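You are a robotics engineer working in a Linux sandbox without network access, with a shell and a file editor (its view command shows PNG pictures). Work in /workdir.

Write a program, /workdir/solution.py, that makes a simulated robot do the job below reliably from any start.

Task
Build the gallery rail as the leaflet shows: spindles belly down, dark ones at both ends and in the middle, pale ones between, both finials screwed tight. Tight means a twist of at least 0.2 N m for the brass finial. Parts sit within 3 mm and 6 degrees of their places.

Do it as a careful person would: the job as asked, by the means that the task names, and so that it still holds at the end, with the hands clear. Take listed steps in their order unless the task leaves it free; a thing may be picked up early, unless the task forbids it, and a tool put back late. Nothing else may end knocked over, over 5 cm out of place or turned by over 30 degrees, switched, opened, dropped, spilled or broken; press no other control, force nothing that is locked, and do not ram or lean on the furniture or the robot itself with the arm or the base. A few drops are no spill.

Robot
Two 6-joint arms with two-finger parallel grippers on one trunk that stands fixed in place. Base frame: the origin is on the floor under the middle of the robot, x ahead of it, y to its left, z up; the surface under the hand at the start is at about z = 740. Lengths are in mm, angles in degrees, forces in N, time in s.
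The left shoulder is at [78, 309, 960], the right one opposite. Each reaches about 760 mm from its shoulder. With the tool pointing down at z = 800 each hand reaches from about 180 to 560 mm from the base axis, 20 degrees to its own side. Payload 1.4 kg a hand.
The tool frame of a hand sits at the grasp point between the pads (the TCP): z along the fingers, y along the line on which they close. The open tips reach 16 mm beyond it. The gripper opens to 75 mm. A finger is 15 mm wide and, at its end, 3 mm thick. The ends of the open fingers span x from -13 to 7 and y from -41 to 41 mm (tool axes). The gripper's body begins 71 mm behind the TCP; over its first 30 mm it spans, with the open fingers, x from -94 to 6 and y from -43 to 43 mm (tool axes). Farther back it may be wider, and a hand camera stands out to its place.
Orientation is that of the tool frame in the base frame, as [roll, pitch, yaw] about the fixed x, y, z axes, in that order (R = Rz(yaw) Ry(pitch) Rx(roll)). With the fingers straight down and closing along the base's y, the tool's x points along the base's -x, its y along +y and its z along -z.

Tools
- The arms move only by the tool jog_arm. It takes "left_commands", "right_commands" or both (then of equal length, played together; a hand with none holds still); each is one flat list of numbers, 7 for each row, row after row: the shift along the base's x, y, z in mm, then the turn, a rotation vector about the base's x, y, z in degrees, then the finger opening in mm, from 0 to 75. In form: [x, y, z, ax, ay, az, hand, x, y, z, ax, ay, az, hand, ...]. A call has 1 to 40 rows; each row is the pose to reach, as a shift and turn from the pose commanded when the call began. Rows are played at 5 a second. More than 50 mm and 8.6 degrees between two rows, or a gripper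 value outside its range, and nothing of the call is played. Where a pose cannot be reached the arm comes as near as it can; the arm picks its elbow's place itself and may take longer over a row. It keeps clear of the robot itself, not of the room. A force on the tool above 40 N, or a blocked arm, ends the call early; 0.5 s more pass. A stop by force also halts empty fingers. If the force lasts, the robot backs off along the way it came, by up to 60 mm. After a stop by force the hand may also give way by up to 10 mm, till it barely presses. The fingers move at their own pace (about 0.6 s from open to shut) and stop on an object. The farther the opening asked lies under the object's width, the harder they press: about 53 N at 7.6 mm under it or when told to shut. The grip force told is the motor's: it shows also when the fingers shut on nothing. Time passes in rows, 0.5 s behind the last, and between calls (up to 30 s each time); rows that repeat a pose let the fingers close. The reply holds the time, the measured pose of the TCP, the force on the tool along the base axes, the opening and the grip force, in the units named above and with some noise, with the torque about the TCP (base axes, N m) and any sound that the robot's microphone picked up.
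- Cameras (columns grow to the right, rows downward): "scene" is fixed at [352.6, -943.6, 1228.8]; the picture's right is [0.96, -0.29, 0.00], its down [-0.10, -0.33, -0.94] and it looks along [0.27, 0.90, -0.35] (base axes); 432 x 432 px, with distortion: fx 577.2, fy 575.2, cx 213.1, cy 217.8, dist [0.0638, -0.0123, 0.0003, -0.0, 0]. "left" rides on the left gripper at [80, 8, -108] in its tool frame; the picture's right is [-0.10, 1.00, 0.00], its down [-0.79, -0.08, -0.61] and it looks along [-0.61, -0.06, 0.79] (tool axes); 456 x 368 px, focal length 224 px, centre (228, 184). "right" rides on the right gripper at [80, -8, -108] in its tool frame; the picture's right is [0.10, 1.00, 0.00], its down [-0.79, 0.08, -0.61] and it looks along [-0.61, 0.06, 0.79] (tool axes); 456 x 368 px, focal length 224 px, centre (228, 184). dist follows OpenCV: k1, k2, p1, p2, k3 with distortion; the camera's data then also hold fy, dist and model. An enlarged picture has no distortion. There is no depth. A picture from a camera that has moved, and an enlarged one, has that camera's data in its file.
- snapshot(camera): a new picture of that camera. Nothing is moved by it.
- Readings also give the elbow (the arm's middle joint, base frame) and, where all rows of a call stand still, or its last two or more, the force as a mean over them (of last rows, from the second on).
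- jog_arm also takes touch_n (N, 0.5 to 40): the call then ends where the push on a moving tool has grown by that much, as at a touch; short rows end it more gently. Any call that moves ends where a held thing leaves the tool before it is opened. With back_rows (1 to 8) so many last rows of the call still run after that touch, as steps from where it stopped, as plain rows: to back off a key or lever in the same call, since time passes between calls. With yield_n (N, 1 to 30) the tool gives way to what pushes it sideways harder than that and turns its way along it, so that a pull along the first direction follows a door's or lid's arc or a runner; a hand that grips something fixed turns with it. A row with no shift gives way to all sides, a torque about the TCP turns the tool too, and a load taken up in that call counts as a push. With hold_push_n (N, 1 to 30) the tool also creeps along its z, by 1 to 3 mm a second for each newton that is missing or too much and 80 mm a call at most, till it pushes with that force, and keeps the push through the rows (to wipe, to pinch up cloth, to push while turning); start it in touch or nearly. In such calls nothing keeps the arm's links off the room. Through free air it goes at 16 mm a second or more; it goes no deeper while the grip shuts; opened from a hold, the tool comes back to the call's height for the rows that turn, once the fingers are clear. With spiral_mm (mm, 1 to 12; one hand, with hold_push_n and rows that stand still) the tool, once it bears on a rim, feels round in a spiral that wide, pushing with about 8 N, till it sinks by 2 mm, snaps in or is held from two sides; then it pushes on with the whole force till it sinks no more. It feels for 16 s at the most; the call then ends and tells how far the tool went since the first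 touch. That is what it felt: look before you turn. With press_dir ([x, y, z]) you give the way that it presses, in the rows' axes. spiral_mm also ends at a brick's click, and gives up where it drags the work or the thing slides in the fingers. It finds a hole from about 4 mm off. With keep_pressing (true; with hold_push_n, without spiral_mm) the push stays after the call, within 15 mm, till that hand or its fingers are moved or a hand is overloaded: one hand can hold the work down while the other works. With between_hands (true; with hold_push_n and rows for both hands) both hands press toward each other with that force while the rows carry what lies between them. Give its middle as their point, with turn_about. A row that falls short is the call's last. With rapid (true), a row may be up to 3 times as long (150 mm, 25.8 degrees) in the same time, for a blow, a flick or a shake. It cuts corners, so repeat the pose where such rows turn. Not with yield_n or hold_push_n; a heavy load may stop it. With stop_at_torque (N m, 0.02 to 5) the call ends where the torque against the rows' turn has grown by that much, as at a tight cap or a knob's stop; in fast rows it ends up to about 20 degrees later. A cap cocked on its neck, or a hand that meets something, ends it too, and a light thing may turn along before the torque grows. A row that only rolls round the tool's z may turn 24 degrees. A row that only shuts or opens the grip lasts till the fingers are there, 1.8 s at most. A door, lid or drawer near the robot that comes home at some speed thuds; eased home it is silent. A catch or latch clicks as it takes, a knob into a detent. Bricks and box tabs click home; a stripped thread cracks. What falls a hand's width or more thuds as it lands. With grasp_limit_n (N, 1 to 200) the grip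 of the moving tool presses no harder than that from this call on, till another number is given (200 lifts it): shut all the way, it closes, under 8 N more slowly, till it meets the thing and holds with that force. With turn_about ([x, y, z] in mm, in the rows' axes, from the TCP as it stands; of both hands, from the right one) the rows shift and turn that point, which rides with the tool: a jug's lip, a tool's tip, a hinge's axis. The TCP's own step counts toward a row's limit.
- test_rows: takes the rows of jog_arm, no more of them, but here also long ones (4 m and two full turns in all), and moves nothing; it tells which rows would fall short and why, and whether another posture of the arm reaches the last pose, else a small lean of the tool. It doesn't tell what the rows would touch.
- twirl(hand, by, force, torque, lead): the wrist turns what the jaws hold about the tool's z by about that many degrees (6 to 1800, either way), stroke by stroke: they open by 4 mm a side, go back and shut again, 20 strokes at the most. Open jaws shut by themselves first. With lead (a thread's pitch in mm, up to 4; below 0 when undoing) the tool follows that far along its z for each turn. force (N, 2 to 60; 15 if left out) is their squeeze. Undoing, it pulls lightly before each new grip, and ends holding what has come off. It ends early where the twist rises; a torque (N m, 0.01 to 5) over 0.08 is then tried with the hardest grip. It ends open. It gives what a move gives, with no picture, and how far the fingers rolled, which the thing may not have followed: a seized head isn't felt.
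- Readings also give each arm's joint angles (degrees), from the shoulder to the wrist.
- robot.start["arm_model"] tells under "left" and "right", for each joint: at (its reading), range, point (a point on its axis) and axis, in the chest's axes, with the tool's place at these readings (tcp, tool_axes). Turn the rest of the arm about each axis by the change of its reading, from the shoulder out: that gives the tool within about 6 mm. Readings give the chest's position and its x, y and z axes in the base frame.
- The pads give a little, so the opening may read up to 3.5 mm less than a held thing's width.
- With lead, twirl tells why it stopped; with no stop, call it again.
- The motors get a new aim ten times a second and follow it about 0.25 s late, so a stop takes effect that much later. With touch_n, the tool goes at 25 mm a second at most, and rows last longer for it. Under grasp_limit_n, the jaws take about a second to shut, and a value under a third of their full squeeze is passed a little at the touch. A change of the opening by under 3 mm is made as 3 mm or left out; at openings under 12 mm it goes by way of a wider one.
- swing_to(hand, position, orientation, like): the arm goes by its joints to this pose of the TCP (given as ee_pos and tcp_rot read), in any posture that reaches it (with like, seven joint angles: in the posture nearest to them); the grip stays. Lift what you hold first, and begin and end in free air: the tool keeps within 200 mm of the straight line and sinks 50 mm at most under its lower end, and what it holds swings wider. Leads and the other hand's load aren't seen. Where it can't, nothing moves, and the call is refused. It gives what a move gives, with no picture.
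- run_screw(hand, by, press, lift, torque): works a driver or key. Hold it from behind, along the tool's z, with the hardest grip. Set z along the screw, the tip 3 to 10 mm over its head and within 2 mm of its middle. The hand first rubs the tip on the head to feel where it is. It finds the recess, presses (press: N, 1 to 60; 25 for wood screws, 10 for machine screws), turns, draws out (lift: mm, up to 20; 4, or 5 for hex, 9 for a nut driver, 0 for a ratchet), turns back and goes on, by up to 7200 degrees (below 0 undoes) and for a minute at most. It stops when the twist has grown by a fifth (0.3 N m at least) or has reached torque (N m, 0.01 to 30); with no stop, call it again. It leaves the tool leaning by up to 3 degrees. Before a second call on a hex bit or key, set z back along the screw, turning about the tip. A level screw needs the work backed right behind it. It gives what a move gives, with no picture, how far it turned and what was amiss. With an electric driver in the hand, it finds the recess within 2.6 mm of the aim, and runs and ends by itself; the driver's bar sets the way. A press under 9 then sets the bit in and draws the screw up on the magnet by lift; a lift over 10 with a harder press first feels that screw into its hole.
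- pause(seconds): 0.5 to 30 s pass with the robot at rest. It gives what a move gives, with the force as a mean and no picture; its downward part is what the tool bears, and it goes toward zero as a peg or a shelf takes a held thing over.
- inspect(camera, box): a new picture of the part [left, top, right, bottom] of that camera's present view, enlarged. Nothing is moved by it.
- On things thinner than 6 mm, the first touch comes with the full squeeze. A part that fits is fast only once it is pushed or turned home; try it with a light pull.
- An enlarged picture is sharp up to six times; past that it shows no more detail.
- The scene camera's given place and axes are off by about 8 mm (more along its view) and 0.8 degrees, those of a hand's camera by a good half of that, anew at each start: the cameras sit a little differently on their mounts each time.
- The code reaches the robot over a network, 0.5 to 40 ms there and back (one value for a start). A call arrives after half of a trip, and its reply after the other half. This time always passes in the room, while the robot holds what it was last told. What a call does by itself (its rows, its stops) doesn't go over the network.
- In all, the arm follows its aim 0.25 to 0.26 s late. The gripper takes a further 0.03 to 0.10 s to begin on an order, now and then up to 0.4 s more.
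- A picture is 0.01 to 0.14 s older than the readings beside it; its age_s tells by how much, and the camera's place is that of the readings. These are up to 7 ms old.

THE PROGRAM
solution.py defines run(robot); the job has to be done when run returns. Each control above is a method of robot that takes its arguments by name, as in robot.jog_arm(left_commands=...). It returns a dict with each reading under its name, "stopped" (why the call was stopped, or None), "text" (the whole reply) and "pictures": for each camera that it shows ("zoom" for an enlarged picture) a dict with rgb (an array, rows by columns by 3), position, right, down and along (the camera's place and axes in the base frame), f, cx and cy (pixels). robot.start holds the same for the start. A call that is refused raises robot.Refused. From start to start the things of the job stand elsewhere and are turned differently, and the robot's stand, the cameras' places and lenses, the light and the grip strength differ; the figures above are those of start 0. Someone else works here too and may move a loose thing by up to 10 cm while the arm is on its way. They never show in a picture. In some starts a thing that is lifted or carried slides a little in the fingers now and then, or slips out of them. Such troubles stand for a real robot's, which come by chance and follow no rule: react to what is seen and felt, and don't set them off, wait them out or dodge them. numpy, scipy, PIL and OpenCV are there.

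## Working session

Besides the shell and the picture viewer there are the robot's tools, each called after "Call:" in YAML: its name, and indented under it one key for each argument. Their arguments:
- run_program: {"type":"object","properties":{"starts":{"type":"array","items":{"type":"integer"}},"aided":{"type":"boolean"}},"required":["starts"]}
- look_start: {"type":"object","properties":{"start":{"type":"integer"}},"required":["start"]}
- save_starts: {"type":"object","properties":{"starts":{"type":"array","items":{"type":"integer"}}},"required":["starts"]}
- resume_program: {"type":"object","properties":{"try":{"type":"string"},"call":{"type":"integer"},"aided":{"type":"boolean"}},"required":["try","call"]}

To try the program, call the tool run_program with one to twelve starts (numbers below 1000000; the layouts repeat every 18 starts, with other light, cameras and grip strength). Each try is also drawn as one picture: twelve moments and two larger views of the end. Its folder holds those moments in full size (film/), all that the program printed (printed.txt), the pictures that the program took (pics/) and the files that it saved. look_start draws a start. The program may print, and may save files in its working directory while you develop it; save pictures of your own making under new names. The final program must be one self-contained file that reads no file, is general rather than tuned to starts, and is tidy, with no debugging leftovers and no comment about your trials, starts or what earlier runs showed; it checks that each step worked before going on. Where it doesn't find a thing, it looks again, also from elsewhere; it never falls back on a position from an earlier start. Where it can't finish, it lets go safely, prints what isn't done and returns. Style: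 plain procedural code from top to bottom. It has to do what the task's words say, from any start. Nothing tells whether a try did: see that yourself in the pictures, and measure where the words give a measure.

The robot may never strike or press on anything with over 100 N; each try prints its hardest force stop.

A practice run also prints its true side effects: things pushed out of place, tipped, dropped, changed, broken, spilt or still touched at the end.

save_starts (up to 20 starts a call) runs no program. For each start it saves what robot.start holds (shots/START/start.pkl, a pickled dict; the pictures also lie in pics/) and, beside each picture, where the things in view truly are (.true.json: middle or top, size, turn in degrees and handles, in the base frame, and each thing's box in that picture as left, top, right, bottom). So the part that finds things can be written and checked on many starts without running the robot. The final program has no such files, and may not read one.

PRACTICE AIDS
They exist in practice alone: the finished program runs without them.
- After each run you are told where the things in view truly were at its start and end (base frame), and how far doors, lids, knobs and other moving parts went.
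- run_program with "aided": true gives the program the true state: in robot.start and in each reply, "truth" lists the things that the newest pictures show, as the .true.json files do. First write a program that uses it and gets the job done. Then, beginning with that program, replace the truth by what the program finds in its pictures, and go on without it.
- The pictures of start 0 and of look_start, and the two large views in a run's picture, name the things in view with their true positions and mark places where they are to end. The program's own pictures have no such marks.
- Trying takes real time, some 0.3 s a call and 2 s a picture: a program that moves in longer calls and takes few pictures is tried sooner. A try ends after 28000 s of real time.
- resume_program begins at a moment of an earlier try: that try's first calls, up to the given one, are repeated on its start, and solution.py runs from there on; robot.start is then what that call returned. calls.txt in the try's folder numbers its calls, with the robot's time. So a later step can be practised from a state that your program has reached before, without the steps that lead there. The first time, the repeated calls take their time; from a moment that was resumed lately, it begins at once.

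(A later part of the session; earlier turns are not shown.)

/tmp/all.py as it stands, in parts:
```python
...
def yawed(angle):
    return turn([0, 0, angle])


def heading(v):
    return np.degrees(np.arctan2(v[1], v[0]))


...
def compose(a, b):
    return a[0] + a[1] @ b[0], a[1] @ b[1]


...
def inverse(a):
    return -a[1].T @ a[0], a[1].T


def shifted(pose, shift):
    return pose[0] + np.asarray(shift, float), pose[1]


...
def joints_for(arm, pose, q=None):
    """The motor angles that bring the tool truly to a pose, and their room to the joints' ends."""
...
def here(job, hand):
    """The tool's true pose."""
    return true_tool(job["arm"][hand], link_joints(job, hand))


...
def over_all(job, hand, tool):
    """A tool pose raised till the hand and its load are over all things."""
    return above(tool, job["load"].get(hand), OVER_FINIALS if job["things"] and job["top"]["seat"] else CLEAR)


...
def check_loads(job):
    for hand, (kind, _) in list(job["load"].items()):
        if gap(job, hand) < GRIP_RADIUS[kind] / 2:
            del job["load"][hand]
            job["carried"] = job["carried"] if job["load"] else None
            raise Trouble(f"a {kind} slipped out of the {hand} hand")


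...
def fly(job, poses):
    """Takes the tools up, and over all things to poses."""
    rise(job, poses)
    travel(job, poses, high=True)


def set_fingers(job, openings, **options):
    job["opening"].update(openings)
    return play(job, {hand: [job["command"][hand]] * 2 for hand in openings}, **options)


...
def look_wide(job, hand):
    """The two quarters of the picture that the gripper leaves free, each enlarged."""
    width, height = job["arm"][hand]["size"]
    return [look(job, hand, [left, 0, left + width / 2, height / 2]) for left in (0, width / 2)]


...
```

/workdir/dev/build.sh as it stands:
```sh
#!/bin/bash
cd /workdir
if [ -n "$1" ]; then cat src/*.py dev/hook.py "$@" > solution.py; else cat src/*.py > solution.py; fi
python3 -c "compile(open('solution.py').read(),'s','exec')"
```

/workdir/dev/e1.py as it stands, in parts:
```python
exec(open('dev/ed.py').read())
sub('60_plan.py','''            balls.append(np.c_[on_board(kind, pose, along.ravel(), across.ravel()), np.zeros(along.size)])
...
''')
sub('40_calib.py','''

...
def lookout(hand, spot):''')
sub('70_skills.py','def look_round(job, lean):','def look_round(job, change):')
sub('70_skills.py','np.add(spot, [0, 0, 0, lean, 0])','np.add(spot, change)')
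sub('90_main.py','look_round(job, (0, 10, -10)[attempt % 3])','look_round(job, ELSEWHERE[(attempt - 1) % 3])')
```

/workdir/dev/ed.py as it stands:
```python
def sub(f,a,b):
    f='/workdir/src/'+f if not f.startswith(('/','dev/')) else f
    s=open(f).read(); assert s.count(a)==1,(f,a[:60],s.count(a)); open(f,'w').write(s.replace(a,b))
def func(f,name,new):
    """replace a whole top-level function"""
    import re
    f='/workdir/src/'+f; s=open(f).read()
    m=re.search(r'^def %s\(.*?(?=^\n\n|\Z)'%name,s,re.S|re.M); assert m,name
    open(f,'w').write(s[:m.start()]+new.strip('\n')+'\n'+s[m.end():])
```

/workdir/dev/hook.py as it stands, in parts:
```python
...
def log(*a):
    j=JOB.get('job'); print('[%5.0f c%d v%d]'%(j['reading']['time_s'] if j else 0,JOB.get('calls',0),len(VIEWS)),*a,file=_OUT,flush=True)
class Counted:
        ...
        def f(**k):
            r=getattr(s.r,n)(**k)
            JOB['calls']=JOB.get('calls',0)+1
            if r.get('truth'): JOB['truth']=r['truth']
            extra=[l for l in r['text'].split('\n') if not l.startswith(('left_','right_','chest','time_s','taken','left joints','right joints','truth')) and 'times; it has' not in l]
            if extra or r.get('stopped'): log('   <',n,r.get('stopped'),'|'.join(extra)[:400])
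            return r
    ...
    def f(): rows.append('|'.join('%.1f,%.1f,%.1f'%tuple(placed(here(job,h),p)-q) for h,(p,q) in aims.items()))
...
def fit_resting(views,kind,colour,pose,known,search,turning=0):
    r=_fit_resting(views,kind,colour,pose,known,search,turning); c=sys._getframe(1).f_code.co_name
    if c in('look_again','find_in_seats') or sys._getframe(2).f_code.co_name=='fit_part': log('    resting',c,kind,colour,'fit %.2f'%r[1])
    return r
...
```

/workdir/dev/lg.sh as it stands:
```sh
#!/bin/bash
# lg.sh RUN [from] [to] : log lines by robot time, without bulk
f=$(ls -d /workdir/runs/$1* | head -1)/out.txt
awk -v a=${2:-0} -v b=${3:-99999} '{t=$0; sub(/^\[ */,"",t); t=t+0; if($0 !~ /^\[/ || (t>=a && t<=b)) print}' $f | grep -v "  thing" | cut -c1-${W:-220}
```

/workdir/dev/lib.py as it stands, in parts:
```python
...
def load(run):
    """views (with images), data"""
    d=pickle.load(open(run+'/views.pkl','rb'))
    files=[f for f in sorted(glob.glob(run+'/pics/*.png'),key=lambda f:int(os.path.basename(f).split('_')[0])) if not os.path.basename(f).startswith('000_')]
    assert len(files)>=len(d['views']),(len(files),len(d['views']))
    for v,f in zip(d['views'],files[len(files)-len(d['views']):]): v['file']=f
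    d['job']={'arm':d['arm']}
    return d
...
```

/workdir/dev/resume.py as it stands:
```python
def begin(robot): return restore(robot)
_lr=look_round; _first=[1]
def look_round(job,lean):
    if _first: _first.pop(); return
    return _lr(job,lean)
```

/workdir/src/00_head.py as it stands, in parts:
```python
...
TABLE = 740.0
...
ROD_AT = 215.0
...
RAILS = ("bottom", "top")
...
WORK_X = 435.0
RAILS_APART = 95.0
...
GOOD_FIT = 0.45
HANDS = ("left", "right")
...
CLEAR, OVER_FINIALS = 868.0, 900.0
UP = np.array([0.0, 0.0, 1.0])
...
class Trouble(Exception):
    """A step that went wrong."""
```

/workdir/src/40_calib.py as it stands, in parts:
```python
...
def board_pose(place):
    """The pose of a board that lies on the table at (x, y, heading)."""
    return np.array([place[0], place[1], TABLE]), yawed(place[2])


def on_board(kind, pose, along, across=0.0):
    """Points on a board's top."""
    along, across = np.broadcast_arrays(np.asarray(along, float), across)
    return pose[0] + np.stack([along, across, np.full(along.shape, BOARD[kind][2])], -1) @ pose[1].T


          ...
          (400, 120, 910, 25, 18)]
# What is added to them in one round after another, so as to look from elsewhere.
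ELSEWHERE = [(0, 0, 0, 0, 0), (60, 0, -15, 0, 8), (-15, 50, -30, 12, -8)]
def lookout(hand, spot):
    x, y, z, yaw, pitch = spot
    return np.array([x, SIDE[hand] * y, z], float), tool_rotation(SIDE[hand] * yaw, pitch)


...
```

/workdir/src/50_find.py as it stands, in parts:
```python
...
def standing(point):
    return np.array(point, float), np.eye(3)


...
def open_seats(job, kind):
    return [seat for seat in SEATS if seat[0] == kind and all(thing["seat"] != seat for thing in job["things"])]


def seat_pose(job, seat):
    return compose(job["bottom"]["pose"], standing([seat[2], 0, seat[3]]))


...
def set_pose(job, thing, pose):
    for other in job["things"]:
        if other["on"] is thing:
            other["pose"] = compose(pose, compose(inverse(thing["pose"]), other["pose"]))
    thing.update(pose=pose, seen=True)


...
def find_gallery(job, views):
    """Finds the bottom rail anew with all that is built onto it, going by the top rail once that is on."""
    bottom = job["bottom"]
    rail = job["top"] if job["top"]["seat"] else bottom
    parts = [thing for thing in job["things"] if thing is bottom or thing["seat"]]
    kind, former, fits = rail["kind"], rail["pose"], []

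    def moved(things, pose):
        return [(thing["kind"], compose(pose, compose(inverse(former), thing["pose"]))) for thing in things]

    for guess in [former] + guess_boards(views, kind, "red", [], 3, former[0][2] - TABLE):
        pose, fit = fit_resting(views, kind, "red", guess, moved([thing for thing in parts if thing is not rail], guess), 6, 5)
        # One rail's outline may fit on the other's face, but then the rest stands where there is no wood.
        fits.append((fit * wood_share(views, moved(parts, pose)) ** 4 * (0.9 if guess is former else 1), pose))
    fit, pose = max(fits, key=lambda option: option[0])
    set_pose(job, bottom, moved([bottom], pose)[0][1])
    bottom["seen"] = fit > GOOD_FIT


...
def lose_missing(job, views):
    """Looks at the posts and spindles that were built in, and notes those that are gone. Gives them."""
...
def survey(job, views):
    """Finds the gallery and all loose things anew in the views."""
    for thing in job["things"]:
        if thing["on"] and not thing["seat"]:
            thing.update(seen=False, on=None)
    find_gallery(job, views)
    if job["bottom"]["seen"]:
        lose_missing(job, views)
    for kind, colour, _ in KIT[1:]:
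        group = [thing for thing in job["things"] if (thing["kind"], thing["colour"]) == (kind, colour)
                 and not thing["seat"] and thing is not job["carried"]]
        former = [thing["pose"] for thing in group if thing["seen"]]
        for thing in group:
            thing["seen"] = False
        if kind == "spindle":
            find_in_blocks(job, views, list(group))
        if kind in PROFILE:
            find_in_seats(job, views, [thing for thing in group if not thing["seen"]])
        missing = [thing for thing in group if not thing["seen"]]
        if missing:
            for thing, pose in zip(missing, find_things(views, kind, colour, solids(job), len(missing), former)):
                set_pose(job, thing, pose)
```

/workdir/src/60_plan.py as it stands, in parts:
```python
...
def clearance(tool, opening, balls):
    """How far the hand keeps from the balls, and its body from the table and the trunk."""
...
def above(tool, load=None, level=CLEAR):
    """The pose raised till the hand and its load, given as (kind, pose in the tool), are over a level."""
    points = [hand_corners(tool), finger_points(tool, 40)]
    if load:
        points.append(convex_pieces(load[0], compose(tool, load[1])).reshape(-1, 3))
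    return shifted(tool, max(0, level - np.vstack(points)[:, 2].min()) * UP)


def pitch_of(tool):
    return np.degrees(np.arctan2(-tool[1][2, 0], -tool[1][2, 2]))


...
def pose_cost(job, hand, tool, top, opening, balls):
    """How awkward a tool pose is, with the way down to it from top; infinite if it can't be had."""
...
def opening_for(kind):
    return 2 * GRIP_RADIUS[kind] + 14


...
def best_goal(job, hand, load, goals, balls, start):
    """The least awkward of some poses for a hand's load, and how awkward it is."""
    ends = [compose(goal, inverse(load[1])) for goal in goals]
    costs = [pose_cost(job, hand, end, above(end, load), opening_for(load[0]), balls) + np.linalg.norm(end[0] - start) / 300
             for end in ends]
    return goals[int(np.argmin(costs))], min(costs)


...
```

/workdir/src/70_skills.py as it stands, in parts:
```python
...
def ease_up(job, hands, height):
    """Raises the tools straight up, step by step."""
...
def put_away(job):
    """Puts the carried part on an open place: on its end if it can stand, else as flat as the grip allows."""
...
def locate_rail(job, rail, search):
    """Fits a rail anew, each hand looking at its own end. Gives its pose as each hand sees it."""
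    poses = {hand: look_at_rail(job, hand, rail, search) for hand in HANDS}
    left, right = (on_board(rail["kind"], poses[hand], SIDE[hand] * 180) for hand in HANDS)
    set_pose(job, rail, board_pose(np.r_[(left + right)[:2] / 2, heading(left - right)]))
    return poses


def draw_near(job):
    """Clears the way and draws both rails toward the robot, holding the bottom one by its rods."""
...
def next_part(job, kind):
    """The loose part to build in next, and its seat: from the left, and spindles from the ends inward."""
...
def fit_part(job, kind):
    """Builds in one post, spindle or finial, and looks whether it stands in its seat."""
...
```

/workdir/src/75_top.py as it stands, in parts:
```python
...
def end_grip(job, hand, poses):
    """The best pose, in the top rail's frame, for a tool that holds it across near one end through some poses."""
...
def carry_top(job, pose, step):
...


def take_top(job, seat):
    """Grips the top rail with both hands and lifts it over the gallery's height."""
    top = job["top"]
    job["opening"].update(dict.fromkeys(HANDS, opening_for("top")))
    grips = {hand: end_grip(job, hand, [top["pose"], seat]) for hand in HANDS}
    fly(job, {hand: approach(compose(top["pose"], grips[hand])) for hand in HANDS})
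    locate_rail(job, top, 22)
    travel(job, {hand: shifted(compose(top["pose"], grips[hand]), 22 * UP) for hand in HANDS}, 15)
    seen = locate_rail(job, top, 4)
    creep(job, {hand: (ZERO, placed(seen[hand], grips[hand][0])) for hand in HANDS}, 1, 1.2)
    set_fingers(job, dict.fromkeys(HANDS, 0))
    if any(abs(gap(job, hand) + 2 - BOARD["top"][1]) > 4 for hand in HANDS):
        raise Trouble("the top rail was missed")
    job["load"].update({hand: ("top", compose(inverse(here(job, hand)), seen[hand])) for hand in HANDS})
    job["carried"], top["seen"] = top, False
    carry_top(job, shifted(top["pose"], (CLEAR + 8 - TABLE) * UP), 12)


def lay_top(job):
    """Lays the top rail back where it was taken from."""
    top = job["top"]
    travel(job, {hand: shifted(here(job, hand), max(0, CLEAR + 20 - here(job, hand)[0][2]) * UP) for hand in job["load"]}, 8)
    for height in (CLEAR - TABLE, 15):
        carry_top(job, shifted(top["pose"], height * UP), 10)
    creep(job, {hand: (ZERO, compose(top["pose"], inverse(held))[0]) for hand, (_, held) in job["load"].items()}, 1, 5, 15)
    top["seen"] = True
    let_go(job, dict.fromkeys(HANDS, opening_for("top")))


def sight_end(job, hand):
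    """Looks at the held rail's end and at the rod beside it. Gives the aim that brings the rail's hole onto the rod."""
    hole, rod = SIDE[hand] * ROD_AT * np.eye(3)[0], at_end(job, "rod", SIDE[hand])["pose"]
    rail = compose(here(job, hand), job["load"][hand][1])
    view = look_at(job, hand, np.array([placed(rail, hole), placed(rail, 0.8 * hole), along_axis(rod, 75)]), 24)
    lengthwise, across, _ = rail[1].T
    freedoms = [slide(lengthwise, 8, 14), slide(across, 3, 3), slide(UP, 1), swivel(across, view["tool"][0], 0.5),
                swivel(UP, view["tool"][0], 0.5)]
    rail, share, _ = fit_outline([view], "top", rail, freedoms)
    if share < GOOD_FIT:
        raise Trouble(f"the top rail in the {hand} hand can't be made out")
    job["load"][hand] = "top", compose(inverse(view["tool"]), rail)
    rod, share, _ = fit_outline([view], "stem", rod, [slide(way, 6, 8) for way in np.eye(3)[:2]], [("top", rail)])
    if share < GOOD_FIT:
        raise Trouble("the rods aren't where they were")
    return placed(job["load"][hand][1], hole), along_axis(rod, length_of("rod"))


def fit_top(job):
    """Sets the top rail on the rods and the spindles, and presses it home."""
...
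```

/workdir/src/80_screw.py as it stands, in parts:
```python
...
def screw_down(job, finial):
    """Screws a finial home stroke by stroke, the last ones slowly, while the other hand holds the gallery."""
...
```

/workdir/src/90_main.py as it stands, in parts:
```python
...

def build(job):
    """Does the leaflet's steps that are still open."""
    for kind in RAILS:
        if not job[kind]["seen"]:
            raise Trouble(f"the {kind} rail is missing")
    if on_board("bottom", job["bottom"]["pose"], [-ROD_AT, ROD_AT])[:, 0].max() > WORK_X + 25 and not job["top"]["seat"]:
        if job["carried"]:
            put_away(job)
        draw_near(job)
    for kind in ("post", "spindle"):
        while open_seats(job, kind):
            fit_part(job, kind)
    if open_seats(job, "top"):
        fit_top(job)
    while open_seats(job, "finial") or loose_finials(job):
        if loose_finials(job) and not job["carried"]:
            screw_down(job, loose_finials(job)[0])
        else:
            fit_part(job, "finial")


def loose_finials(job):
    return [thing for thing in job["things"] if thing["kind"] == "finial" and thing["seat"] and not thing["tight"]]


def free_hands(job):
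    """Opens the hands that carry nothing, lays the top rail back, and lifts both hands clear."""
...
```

View /workdir/out/f.png

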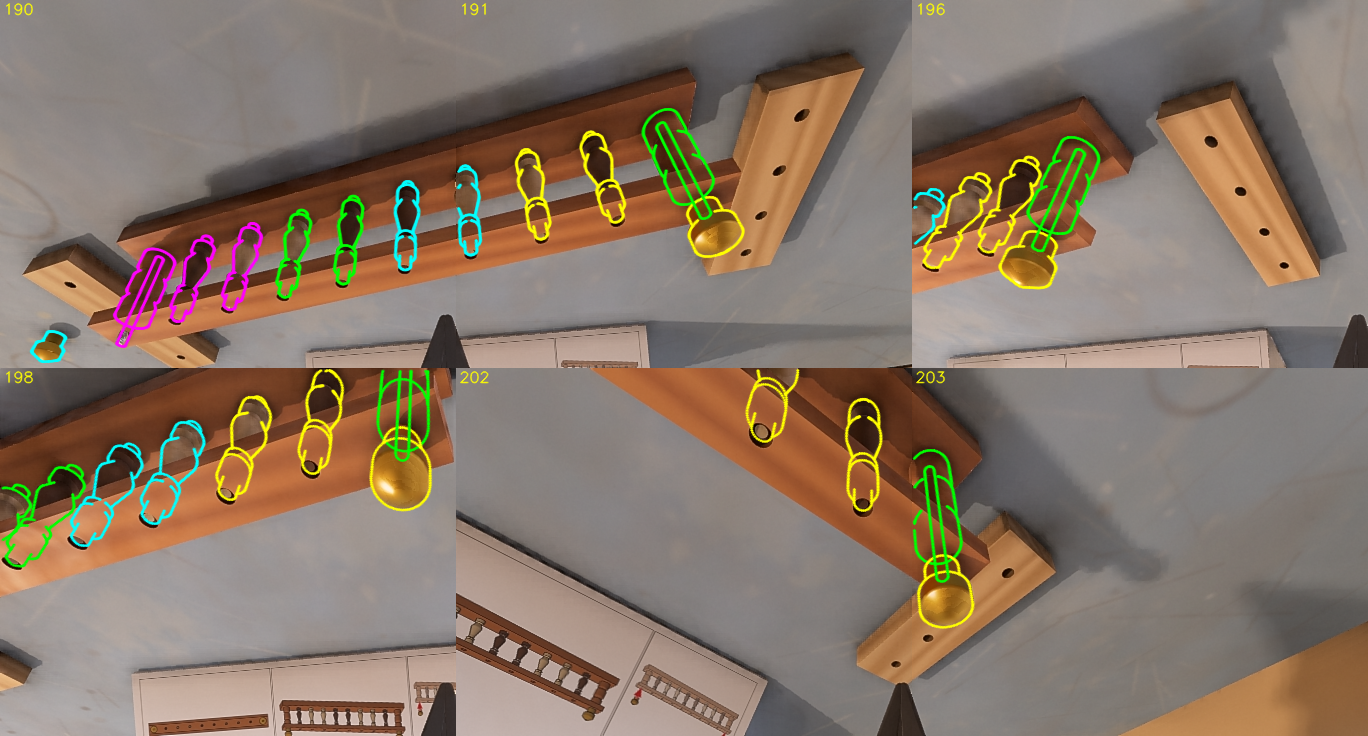

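```bash
cd /workdir && python3 - <<'E'
exec(open('dev/ed.py').read())
sub('50_find.py','''    set_pose(job, bottom, moved([bottom], pose)[0][1])
    bottom["seen"] = fit > GOOD_FIT
''','''    bottom["seen"] = False
    if fit > GOOD_FIT:
        set_pose(job, bottom, moved([bottom], pose)[0][1])
''')
sub('50_find.py','''    if job["bottom"]["seen"]:
        lose_missing(job, views)
''','''    # Under a finial nothing can leave its seat.
    if job["bottom"]["seen"] and len(open_seats(job, "finial")) == 2:
        lose_missing(job, views)
''')
sub('70_skills.py','''    set_pose(job, rail, board_pose(np.r_[(left + right)[:2] / 2, heading(left - right)]))
''','''    set_pose(job, rail, (np.r_[(left + right)[:2] / 2, rail["pose"][0][2]], yawed(heading(left - right))))
''')
sub('75_top.py','''def take_top(job, seat):
    """Grips the top rail with both hands and lifts it over the gallery's height."""
    top = job["top"]
    job["opening"].update(dict.fromkeys(HANDS, opening_for("top")))
    grips = {hand: end_grip(job, hand, [top["pose"], seat]) for hand in HANDS}
''','''def take_top(job, goal):
    """Grips the top rail with both hands, so as to suit a goal, and lifts it over the gallery's height."""
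    top = job["top"]
    job["opening"].update(dict.fromkeys(HANDS, opening_for("top")))
    grips = {hand: end_grip(job, hand, [top["pose"], goal]) for hand in HANDS}
''')
sub('75_top.py','''    job["carried"], top["seen"] = top, False
    carry_top(job, shifted(top["pose"], (CLEAR + 8 - TABLE) * UP), 12)
''','''    job["carried"] = top
    if top["seat"]:
        ease_up(job, HANDS, top["seat"][4] + 3)
        top["pose"] = goal
    top.update(seen=False, on=None, seat=None)
    carry_top(job, shifted(top["pose"], (CLEAR + 8 - TABLE) * UP), 12)
''')
sub('75_top.py','''    """Lays the top rail back where it was taken from."""
''','''    """Lays the carried top rail back on the table."""
''')
sub('75_top.py','''def sight_end(job, hand):''','''def take_off_top(job):
    """Takes the top rail off again and lays it in front of the gallery."""
    take_top(job, compose(job["bottom"]["pose"], standing([0, RAILS_APART, 0])))
    lay_top(job)


def check_gallery(job):
    """Looks with both hands whether all posts and spindles still stand in their seats."""
    middle = job["bottom"]["pose"][0] * [0, 1, 0]
    fly(job, {hand: shifted(lookout(hand, GALLERY_LOOKOUT), middle) for hand in HANDS})
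    views = [view for hand in HANDS for view in look_wide(job, hand)]
    find_gallery(job, views)
    if not job["bottom"]["seen"] or lose_missing(job, views):
        raise Trouble("the gallery isn't as it was built")


def sight_end(job, hand):''')
sub('40_calib.py','''# What is added to them in one round''','''GALLERY_LOOKOUT = 320, 140, 960, 0, 25
# What is added to them in one round''')
func('90_main.py','build','''def build(job):
    """Does the leaflet's steps that are still open."""
    for kind in RAILS:
        if not job[kind]["seen"]:
            raise Trouble(f"the {kind} rail is missing")
    step = next((kind for kind in ("post", "spindle", "top", "finial") if open_seats(job, kind)), None)
    too_far = on_board("bottom", job["bottom"]["pose"], [-ROD_AT, ROD_AT])[:, 0].max() > WORK_X + 25 and step != "finial"
    if job["carried"] and (too_far or job["carried"]["kind"] != step):
        put_away(job)
    if job["top"]["seat"] and step in ("post", "spindle"):
        take_off_top(job)
    if too_far and not job["top"]["seat"]:
        draw_near(job)
    for kind in ("post", "spindle"):
        while open_seats(job, kind):
            fit_part(job, kind)
    if open_seats(job, "top"):
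        check_gallery(job)
        fit_top(job)
        check_gallery(job)
    while open_seats(job, "finial") or loose_finials(job):
        if loose_finials(job) and not job["carried"]:
            screw_down(job, loose_finials(job)[0])
        else:
            fit_part(job, "finial")
''')
E
sed -n 252,268p src/40_calib.py; cat dev/full.py dev/drop.py dev/dr.sh
python3 - <<'E'
exec(open('/workdir/dev/lib.py').read())
job=pickle.load(open('/workdir/runs/050_start104/ck_881.pkl','rb'))
for y in (-150,0,150):
  for h in HANDS:
    t=shifted(lookout(h,GALLERY_LOOKOUT),[0,y,0]); print(y,h,joints_for(job['arm'][h],t),clearance(t,30,np.zeros((0,4))))
E
```

```text
            ray = (project(view, fitted[0] + tip @ fitted[1].T)[0] - view["centre"]) / view["f"]
            tips.append((view, {"finger": (ray, tip)}))
    return tips


# Tool poses (x, y, z, yaw, pitch) of the left hand for looking round; the right hand's are mirrored.
ROUND = [(330, 80, 1000, 0, 20), (300, 130, 1000, 0, 0), (300, 420, 1000, 0, 0), (400, 430, 1000, 0, 22),
         (440, 230, 1000, 0, 22), (430, 400, 970, -65, 22), (420, 170, 970, 55, 22)]
CLOSER = [(480, 130, 930, -80, 12), (420, 60, 910, -20, 0), (430, 120, 920, -25, 45), (510, 200, 920, -50, 32),
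          (400, 120, 910, 25, 18)]
GALLERY_LOOKOUT = 320, 140, 960, 0, 25
# What is added to them in one round after another, so as to look from elsewhere.
ELSEWHERE = [(0, 0, 0, 0, 0), (60, 0, -15, 0, 8), (-15, 50, -30, 12, -8)]


def lookout(hand, spot):
    x, y, z, yaw, pitch = spot

SEED=5; DROPS=6
def _truth_finials():
    out=[]
    for t in (JOB.get('truth') or []):
        if isinstance(t,dict) and 'finial' in str(t.get('name')): out.append({k:t[k] for k in t if k in('centre','tilt','yaw')})
    return out
def run(robot):
    job=restore(robot); rng=np.random.default_rng(SEED)
    try:
        for k in range(DROPS+1):
            ok=False; t0=job['reading']['time_s']
            for attempt in range(1,5):
                try:
                    if attempt>1 or k:
                        free_hands(job); look_round(job,ELSEWHERE[(attempt-1)%3])
                    thing,seat=next_part(job,'finial'); where=(middle_of(thing).round(),round(heading(thing['pose'][1][:,2])),round(np.degrees(np.arcsin(thing['pose'][1][2,2]))))
                    log('WHERE',where)
                    hand,goal=bring(job,thing,spins(seat_pose(job,seat)[0])); ok=True
                    hover=compose(shifted(goal,25*UP),inverse(job['load'][hand][1]))
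                    fly(job,{hand:above(hover,job['load'][hand]),OTHER[hand]:watch_pose(job,OTHER[hand],goal[0]+5*UP,hover)})
                    travel(job,{hand:hover},15); sight(job,hand,seat)
                    break
                except (Trouble,robot.Refused) as e: log('caught',e); ok=False
            log('RESULT',k,ok,'attempts',attempt,'time',round(job['reading']['time_s']-t0)); print('drop',k,ok,attempt)
            if not ok or k==DROPS: break
            place=np.array([rng.uniform(330,600),seat_pose(job,seat)[0][1]+np.sign(seat[2])*rng.uniform(0,220),800]); rot=here(job,hand)[1]
            pose=over_all(job,hand,(place,tool_rotation(heading(place-job['arm'][hand]['points'][0]),min(45,pitch_of(here(job,hand))))))
            log('DROP at',pose[0]); fly(job,{hand:pose}); job.update(load={},carried=None); set_fingers(job,{hand:50})
    except Exception: log(traceback.format_exc()); print('CRASH',traceback.format_exc()[-300:])
    dump()
#!/bin/bash
grep -E "WHERE|RESULT|DROP at|TROUBLE|> take|Error|Refused" /workdir/runs/$1/out.txt | sed -e "s/np.float64//; s/array//g; s/'finial', 'brass', //" | cut -c1-${W:-170}
-150 left (array([ 54.64,  19.39,  84.98,  57.21, 110.48,  52.82]), np.float64(30.789475409514537)) 25.488341216190662
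-150 right (array([  2.36, -12.4 , 121.24,  49.24,  89.98,   1.09]), np.float64(38.76479133203222)) 25.488341216190662
0 left (array([ 36.03,  -5.37, 113.88,  47.95, 104.93,  34.29]), np.float64(40.053788132233535)) 25.488341216190662
0 right (array([ 33.09,  -0.88, 110.76,  51.86, 102.07,  29.7 ]), np.float64(36.13547289796804)) 25.488341216190662
150 left (array([  2.85, -17.91, 124.44,  45.93,  92.22,   3.26]), np.float64(42.068966980057624)) 25.488341216190662
150 right (array([ 51.52,  22.96,  81.56,  62.21, 107.82,  47.96]), np.float64(25.788521813374636)) 25.488341216190662
```

```bash
cd /workdir && python3 - <<'E'
exec(open('dev/ed.py').read())
sub('90_main.py','''    too_far = on_board("bottom", job["bottom"]["pose"], [-ROD_AT, ROD_AT])[:, 0].max() > WORK_X + 25 and step != "finial"
''','''    distance = on_board("bottom", job["bottom"]["pose"], [-ROD_AT, ROD_AT])[:, 0].max()
    too_far = distance > WORK_X + 25 and step in ("post", "spindle", "top")
''')
sub('90_main.py','''    if too_far and not job["top"]["seat"]:''','''    if too_far:''')
sub('dev/hook.py','''if c in('look_again','find_in_seats') or sys._getframe(2).f_code.co_name=='fit_part':''','''if c in('look_again','find_in_seats','find_gallery','lose_missing') or sys._getframe(2).f_code.co_name in('fit_part','lose_missing'):''')
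E
dev/build.sh dev/resume.py
```

```text
(no output)
```

Call:
resume_program:
  try: "050_start104"
  call: 881

```text
start 104: the program ran to its end; ended at 2071 s after 799 calls; force stops 0; side effects: none; picture: runs/051_start104/film.png
truly, at the start (base frame, mm): bottom rail middle [567.0, -82.0, 798.0], turned -88.0 degrees; top rail middle [429.0, -80.0, 747.0], turned -85.0 degrees; end post middle [500.0, 103.0, 775.0], turned 178.0 degrees; end post middle [268.0, -395.0, 775.0], turned -167.0 degrees; dark spindle middle [440.0, 205.0, 797.0], turned -92.0 degrees; pale spindle middle [484.0, 204.0, 797.0], turned -92.0 degrees; pale spindle middle [590.0, -388.0, 797.0], turned -87.0 degrees; dark spindle middle [546.0, -390.0, 797.0], turned -87.0 degrees; dark spindle middle [528.0, 202.0, 797.0], turned -92.0 degrees; pale spindle middle [502.0, -392.0, 797.0], turned -87.0 degrees; pale spindle middle [572.0, 201.0, 797.0], turned -92.0 degrees; dark spindle middle [634.0, -386.0, 797.0], turned -87.0 degrees; brass finial middle [400.0, 311.0, 753.0], turned 95.0 degrees; brass finial middle [581.0, -525.0, 757.0], turned -52.0 degrees; spindle block middle [506.0, 203.0, 751.0], turned -92.0 degrees; spindle block middle [568.0, -389.0, 751.0], turned -87.0 degrees
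truly, at the end (base frame, mm): bottom rail middle [435.0, -107.0, 798.0], turned -91.0 degrees; top rail middle [435.0, -108.0, 837.0], turned -90.0 degrees; end post middle [437.0, 108.0, 795.0], turned 173.0 degrees; end post middle [433.0, -322.0, 795.0], turned -114.0 degrees; dark spindle middle [436.0, 60.0, 795.0], turned -141.0 degrees; pale spindle middle [436.0, 12.0, 795.0], turned -124.0 degrees; pale spindle middle [434.0, -179.0, 795.0], turned -57.0 degrees; dark spindle middle [433.0, -275.0, 795.0], turned -78.0 degrees; dark spindle middle [435.0, -83.0, 795.0], turned -124.0 degrees; pale spindle middle [434.0, -227.0, 795.0], turned -57.0 degrees; pale spindle middle [435.0, -36.0, 795.0], turned -129.0 degrees; dark spindle middle [435.0, -131.0, 795.0], turned -57.0 degrees; brass finial middle [437.0, 108.0, 861.0], turned 7.0 degrees; brass finial middle [432.0, -322.0, 861.0], turned 162.0 degrees; spindle block middle [564.0, -389.0, 751.0], turned -87.0 degrees; spindle block middle [504.0, 203.0, 751.0], turned -92.0 degrees
Looking again: the gallery isn't as it was built.
Looking again: the left hand missed a spindle.
Looking again: the spindle in the left hand can't be made out.
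Looking again: the place for a spindle can't be made out.
The gallery rail is built, and both finials are tight.
```

```bash
cd /workdir && W=230 dev/lg.sh 051_start104 870 1420 | grep -v "  fit " | grep -v "resting <listcomp\|resting lose" | head -70; grep -E "resting (<listcomp|lose|find_gal)" runs/051_start104/out.txt | head -16 | cut -c1-90
```

```text
[  877 c881 v0] restored /workdir/runs/050_start104/ck_881.pkl
[  881 c886 v4]     resting find_gallery bottom red fit 0.95
[  881 c886 v4]     resting find_gallery bottom red fit 0.67
[  881 c886 v4]     resting find_gallery bottom red fit 0.45
[  881 c886 v4]     resting find_gallery bottom red fit 0.08
[  881 c886 v4] TROUBLE the gallery isn't as it was built @ check_gallery < build < run < run < <module> < _run_code < _run_module_as_main
[  884 c888 v4]     fingers {'left': 41.5, 'right': 41.5} [(array([322.3,  26.5, 959.7]), array([ 0.2, -0.2,  0.4]), 41.8, 0.1), (array([ 320.7, -253.1,  957.4]), array([-0. ,  0.1, -0. ]), 41.5, 0.1)]
[  940 c933 v32]     resting find_gallery bottom red fit 0.95
[  940 c933 v32]     resting find_gallery bottom red fit 0.86
[  940 c933 v32]     resting find_gallery bottom red fit 0.45
[  940 c933 v32]     resting find_gallery bottom red fit 0.08
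[  940 c933 v32]     resting find_in_seats spindle red fit 0.07
[  940 c933 v32]     resting find_in_seats finial brass fit 0.00
[  940 c933 v32]     resting find_in_seats finial brass fit 0.00
[  940 c933 v32] CHECKPOINT round 933
[  940 c933 v32] > take ('left', 'spindle', 'red', '[665.8  98.3 758.7] yaw -20 pitch 40', '->', '[282.   46.4 758.7] yaw -80 pitch 40', np.float64(29.1))
[  971 c940 v34]     creep 2 True 2 5.0,-2.7,12.7 0.4,-1.1,1.5 lag -3.5
[  972 c941 v34]     fingers {'left': 0} [(array([666. ,  98.9, 760.2]), array([ 5.3, -2. , 13.6]), 0.0, 38.6)]
[  973 c942 v34]     fingers {'left': 44.0} [(array([671.3,  96.8, 773.8]), array([-2.2,  1.1, -6. ]), 43.9, 0.1)]
[  973 c942 v34] TROUBLE the left hand missed a spindle @ take < set_aside < bring < fit_part < build
[  975 c944 v34]     fingers {'left': 57.9, 'right': 14.0} [(array([670.9,  97.4, 769.6]), array([ 0.4, -0.2,  0.4]), 58.1, 0.2), (array([ 271.5, -440.1,  998.6]), array([-0.1,  0.2, -0. ]), 13.9, 0.1)]
[ 1032 c988 v62]     resting find_gallery bottom red fit 0.95
[ 1032 c988 v62]     resting find_gallery bottom red fit 0.88
[ 1032 c988 v62]     resting find_gallery bottom red fit 0.41
[ 1032 c988 v62]     resting find_gallery bottom red fit 0.08
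[ 1032 c988 v62]     resting find_in_seats spindle red fit 0.02
[ 1032 c988 v62]     resting find_in_seats finial brass fit 0.00
[ 1032 c988 v62]     resting find_in_seats finial brass fit 0.00
[ 1032 c988 v62] CHECKPOINT round 988
[ 1032 c988 v62] > take ('left', 'spindle', 'red', '[655.  111.1 758.7] yaw -47 pitch 40', '->', '[250.   30.  758.7] yaw -90 pitch 40', np.float64(29.2))
[ 1067 c999 v64]     creep 2 True 6 1.1,-1.7,13.2 0.7,-1.5,7.6 -1.1,-0.0,2.8 -0.3,-0.4,3.2 -0.2,-0.0,2.9 -0.5,0.2,1.2 lag 2.5
[ 1068 c1000 v64]     fingers {'left': 0} [(array([656.4, 112.1, 759.9]), array([ 1.4, -0.2,  0.2]), 12.6, 50.4)]
[ 1073 c1006 v64]     ease_up 0.2,0.1,1.6 -0.6,0.2,0.6 -2.0,0.6,2.5 1.6,-0.3,11.5 -0.1,-0.2,11.6 -0.5,0.1,14.1
[ 1086 c1015 v64]     creep 1.5 True 7 1.5,-1.6,15.8 0.4,0.2,8.3 0.2,0.7,4.7 -0.0,0.5,3.1 -0.1,0.0,2.3 -0.5,0.0,1.8 -0.1,0.1,0.4 lag 0.0
[ 1089 c1018 v64]     fingers {'left': 28.6} [(array([249.8,  28.9, 760.8]), array([ 0.1,  0. , -0. ]), 28.6, 0.1)]
[ 1092 c1019 v64] > take ('left', 'spindle', 'red', '[250.2  29.7 758.2] yaw -90 pitch 45', '->', '[421.5  51.5 825. ] yaw -150 pitch -45', np.float64(14.9))
[ 1102 c1028 v66]     creep 2 True 5 3.1,-3.8,10.9 0.3,-0.6,6.1 -0.1,-0.6,5.2 -0.7,0.2,3.2 -0.2,0.8,1.9 lag -0.3
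[ 1103 c1029 v66]     fingers {'left': 0} [(array([248.6,  32.7, 760.1]), array([ 0. , -0.1,  0.1]), 12.6, 50.4)]
[ 1106 c1033 v66]     ease_up -1.1,1.2,0.9 -1.3,1.1,5.2 0.4,-0.1,8.6 0.4,0.1,13.3
[ 1115 c1038 v68]     sight foot [ 4.3 -5.6 21.1] tilt [0.  1.6] mouth [427.   57.6 759.9]
[ 1125 c1051 v68]     creep 5 True 13 3.7,-3.1,18.7 2.7,-2.7,15.8 0.8,0.1,9.6 0.2,1.7,7.1 -0.4,1.3,6.6 0.4,0.1,6.2 0.5,-0.9,5.5 0.6,-1.0,5.8 0.4,-0.7,5.0 0.6,-0.9,4.7 -0.7,1.0,3.4 -0.7,0.9,3.4 -0.2,0.1,3.7 lag -0.6
[ 1125 c1053 v70] TROUBLE the spindle in the left hand can't be made out @ fit_load < sight < set_in < fit_part < build
[ 1127 c1055 v70]     fingers {'left': 0, 'right': 14.0} [(array([416.5,  50.2, 841.3]), array([-0. , -0. ,  0.1]), 12.6, 49.4), (array([ 318.1, -224.2, 1031.8]), array([-0. , -0. , -0.1]), 13.9, 0.1)]
[ 1188 c1100 v98]     resting find_gallery bottom red fit 0.95
[ 1188 c1100 v98]     resting find_gallery bottom red fit 0.85
[ 1188 c1100 v98]     resting find_gallery bottom red fit 0.45
[ 1188 c1100 v98]     resting find_gallery bottom red fit 0.03
[ 1188 c1100 v98]     resting find_in_seats finial brass fit 0.00
[ 1188 c1100 v98]     resting find_in_seats finial brass fit 0.00
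[ 1188 c1100 v98] CHECKPOINT round 1100
[ 1204 c1104 v100]     sight foot [ 2.4 -3.6 15.9] tilt [1.6 1.6] mouth [425.9  57.2 760. ]
[ 1209 c1110 v100]     creep 5 True 6 2.5,-2.7,14.8 2.2,-2.2,12.1 0.8,-1.0,8.0 -0.4,0.8,6.7 -0.5,0.4,6.2 -0.2,-0.1,4.5 lag 0.2
[ 1209 c1112 v102] TROUBLE the place for a spindle can't be made out @ sight < set_in < fit_part < build < run
[ 1211 c1114 v102]     fingers {'left': 0, 'right': 14.0} [(array([414.1,  48. , 847.4]), array([ 0. , -0. ,  0.1]), 12.6, 49.5), (array([ 321.2, -222.3, 1032.8]), array([ 0.2, -0.2, -0.1]), 13.9, 0.0)]
[ 1274 c1159 v130]     resting find_gallery bottom red fit 0.95
[ 1274 c1159 v130]     resting find_gallery bottom red fit 0.85
[ 1274 c1159 v130]     resting find_gallery bottom red fit 0.45
[ 1274 c1159 v130]     resting find_gallery bottom red fit 0.11
[ 1274 c1159 v130]     resting find_in_seats finial brass fit 0.00
[ 1274 c1159 v130]     resting find_in_seats finial brass fit 0.00
[ 1274 c1159 v130] CHECKPOINT round 1159
[ 1290 c1163 v132]     sight foot [ 5.3 -4.1 23.6] tilt [-0. -0.] mouth [425.9  57.9 760. ]
[ 1294 c1169 v132]     creep 5 True 7 5.3,-4.1,23.6 2.2,-0.6,16.2 1.6,-0.5,9.7 0.6,0.5,8.0 0.4,0.9,6.7 -0.3,0.1,5.1 -0.6,0.6,3.5 lag 0.2
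[ 1294 c1171 v134]     sight foot [-1.6  4.2  8.6] tilt [-1.3 -0.9] mouth [428.   53.8 759.6]
[ 1321 c1208 v134]     creep -5 True 37 -2.9,1.5,5.8 -0.9,1.7,5.5 0.5,-0.2,5.1 0.4,-0.5,4.0 0.4,-0.5,4.1 0.4,-0.5,3.5 0.4,-0.5,3.6 -0.5,1.2,2.5 -0.6,1.4,2.2 -0.4,1.0,1.8 0.4,-0.3,2.7 0.0,0.4,1.4 0.1,0.3,0.6 -0.2,0.1,0.4 -0.2,0.1,0
[ 1323 c1211 v134]     creep 1.5 True 4 -0.6,0.6,5.3 -0.6,0.5,3.7 -0.9,0.5,1.9 -0.8,0.6,0.7 lag 4.4
[ 1329 c1215 v134]     fingers {'left': 28.0} [(array([415.8,  48.1, 825.4]), array([ 0.6, -0.9,  0.8]), 27.5, 0.1)]
[ 1331 c1218 v136]     resting <genexpr> spindle red fit 0.86
[ 1331 c1218 v136]     resting <genexpr> spindle red fit 0.90
[ 1331 c1218 v136] CHECKPOINT spindle 1218
[  881 c886 v4]     resting find_gallery bottom red fit 0.95
[  881 c886 v4]     resting find_gallery bottom red fit 0.67
[  881 c886 v4]     resting find_gallery bottom red fit 0.45
[  881 c886 v4]     resting find_gallery bottom red fit 0.08
[  881 c886 v4]     resting lose_missing spindle red fit 0.76
[  881 c886 v4]     resting lose_missing spindle red fit 0.03
[  881 c886 v4]     resting lose_missing spindle red fit 0.77
[  881 c886 v4]     resting lose_missing spindle red fit 0.77
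[  881 c886 v4]     resting lose_missing spindle tan fit 0.73
[  881 c886 v4]     resting lose_missing spindle tan fit 0.71
[  881 c886 v4]     resting lose_missing spindle tan fit 0.68
[  881 c886 v4]     resting lose_missing spindle tan fit 0.71
[  881 c886 v4]     resting lose_missing post red fit 0.83
[  881 c886 v4]     resting lose_missing post red fit 0.86
[  940 c933 v32]     resting find_gallery bottom red fit 0.95
[  940 c933 v32]     resting find_gallery bottom red fit 0.86
```

```bash
cd /workdir && python3 - <<'E'
exec(open('dev/ed.py').read())
func('60_plan.py','best_goal','''def best_goal(job, hand, load, goals, balls, start):
    """The least awkward of some poses for a hand's load, and how awkward it is. A hand that leans back sees little of it."""
    ends = [compose(goal, inverse(load[1])) for goal in goals]
    costs = [pose_cost(job, hand, end, above(end, load), opening_for(load[0]), balls) + np.linalg.norm(end[0] - start) / 300
             + max(0, -pitch_of(end)) / 2 for end in ends]
    return goals[int(np.argmin(costs))], min(costs)
''')
E
cat > dev/stress.py <<'E'
# deliberate drops of wooden parts, and a skipped spindle
ST={'n':0,'fits':0}
_b2=begin
def begin(robot):
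    rng=ST['rng']=np.random.default_rng(int(np.abs(robot.start['left_ee_pos']).sum()*10))
    ST['drops']={int(rng.integers(0,2)),*map(int,rng.choice(np.arange(2,10),2,replace=False))}; ST['skip']=rng.random()<0.6; log('PLAN',ST['drops'],ST['skip'])
    return _b2(robot)
_set_in=set_in
def set_in(job,hand,goal,seat):
    k=10-len(open_seats(job,'post'))-len(open_seats(job,'spindle')); rng=ST['rng']
    if seat[0]!='finial' and k in ST['drops']:
        ST['drops'].discard(k)
        a,b=here(job,hand)[0],goal[0]; place=a+rng.uniform(0,1)*(b-a)+rng.normal(0,25,3); place[2]=800
        pose=over_all(job,hand,(place,here(job,hand)[1])); log('DROP at',seat[0],pose[0]); fly(job,{hand:pose})
        set_fingers(job,{hand:50}); set_fingers(job,{hand:0}); check_loads(job)
    return _set_in(job,hand,goal,seat)
_fp=fit_part; _cg=check_gallery
def fit_part(job,kind):
    if kind=='spindle' and ST['skip'] is not False and ST['skip']!='done' and len(open_seats(job,kind))==1 and not job['carried']:
        thing,seat=next_part(job,kind); thing.update(pose=seat_pose(job,seat),seen=True,on=job['bottom'],seat=seat); ST['skip']='done'; ST['blind']=True; log('SKIPPED'); return
    return _fp(job,kind)
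def check_gallery(job):
    if ST.pop('blind',0): return
    return _cg(job)
_so=screw_down
def screw_down(job,f): log('END OF TEST'); f['tight']=True
E
dev/build.sh dev/stress.py
```

```text
(no output)
```

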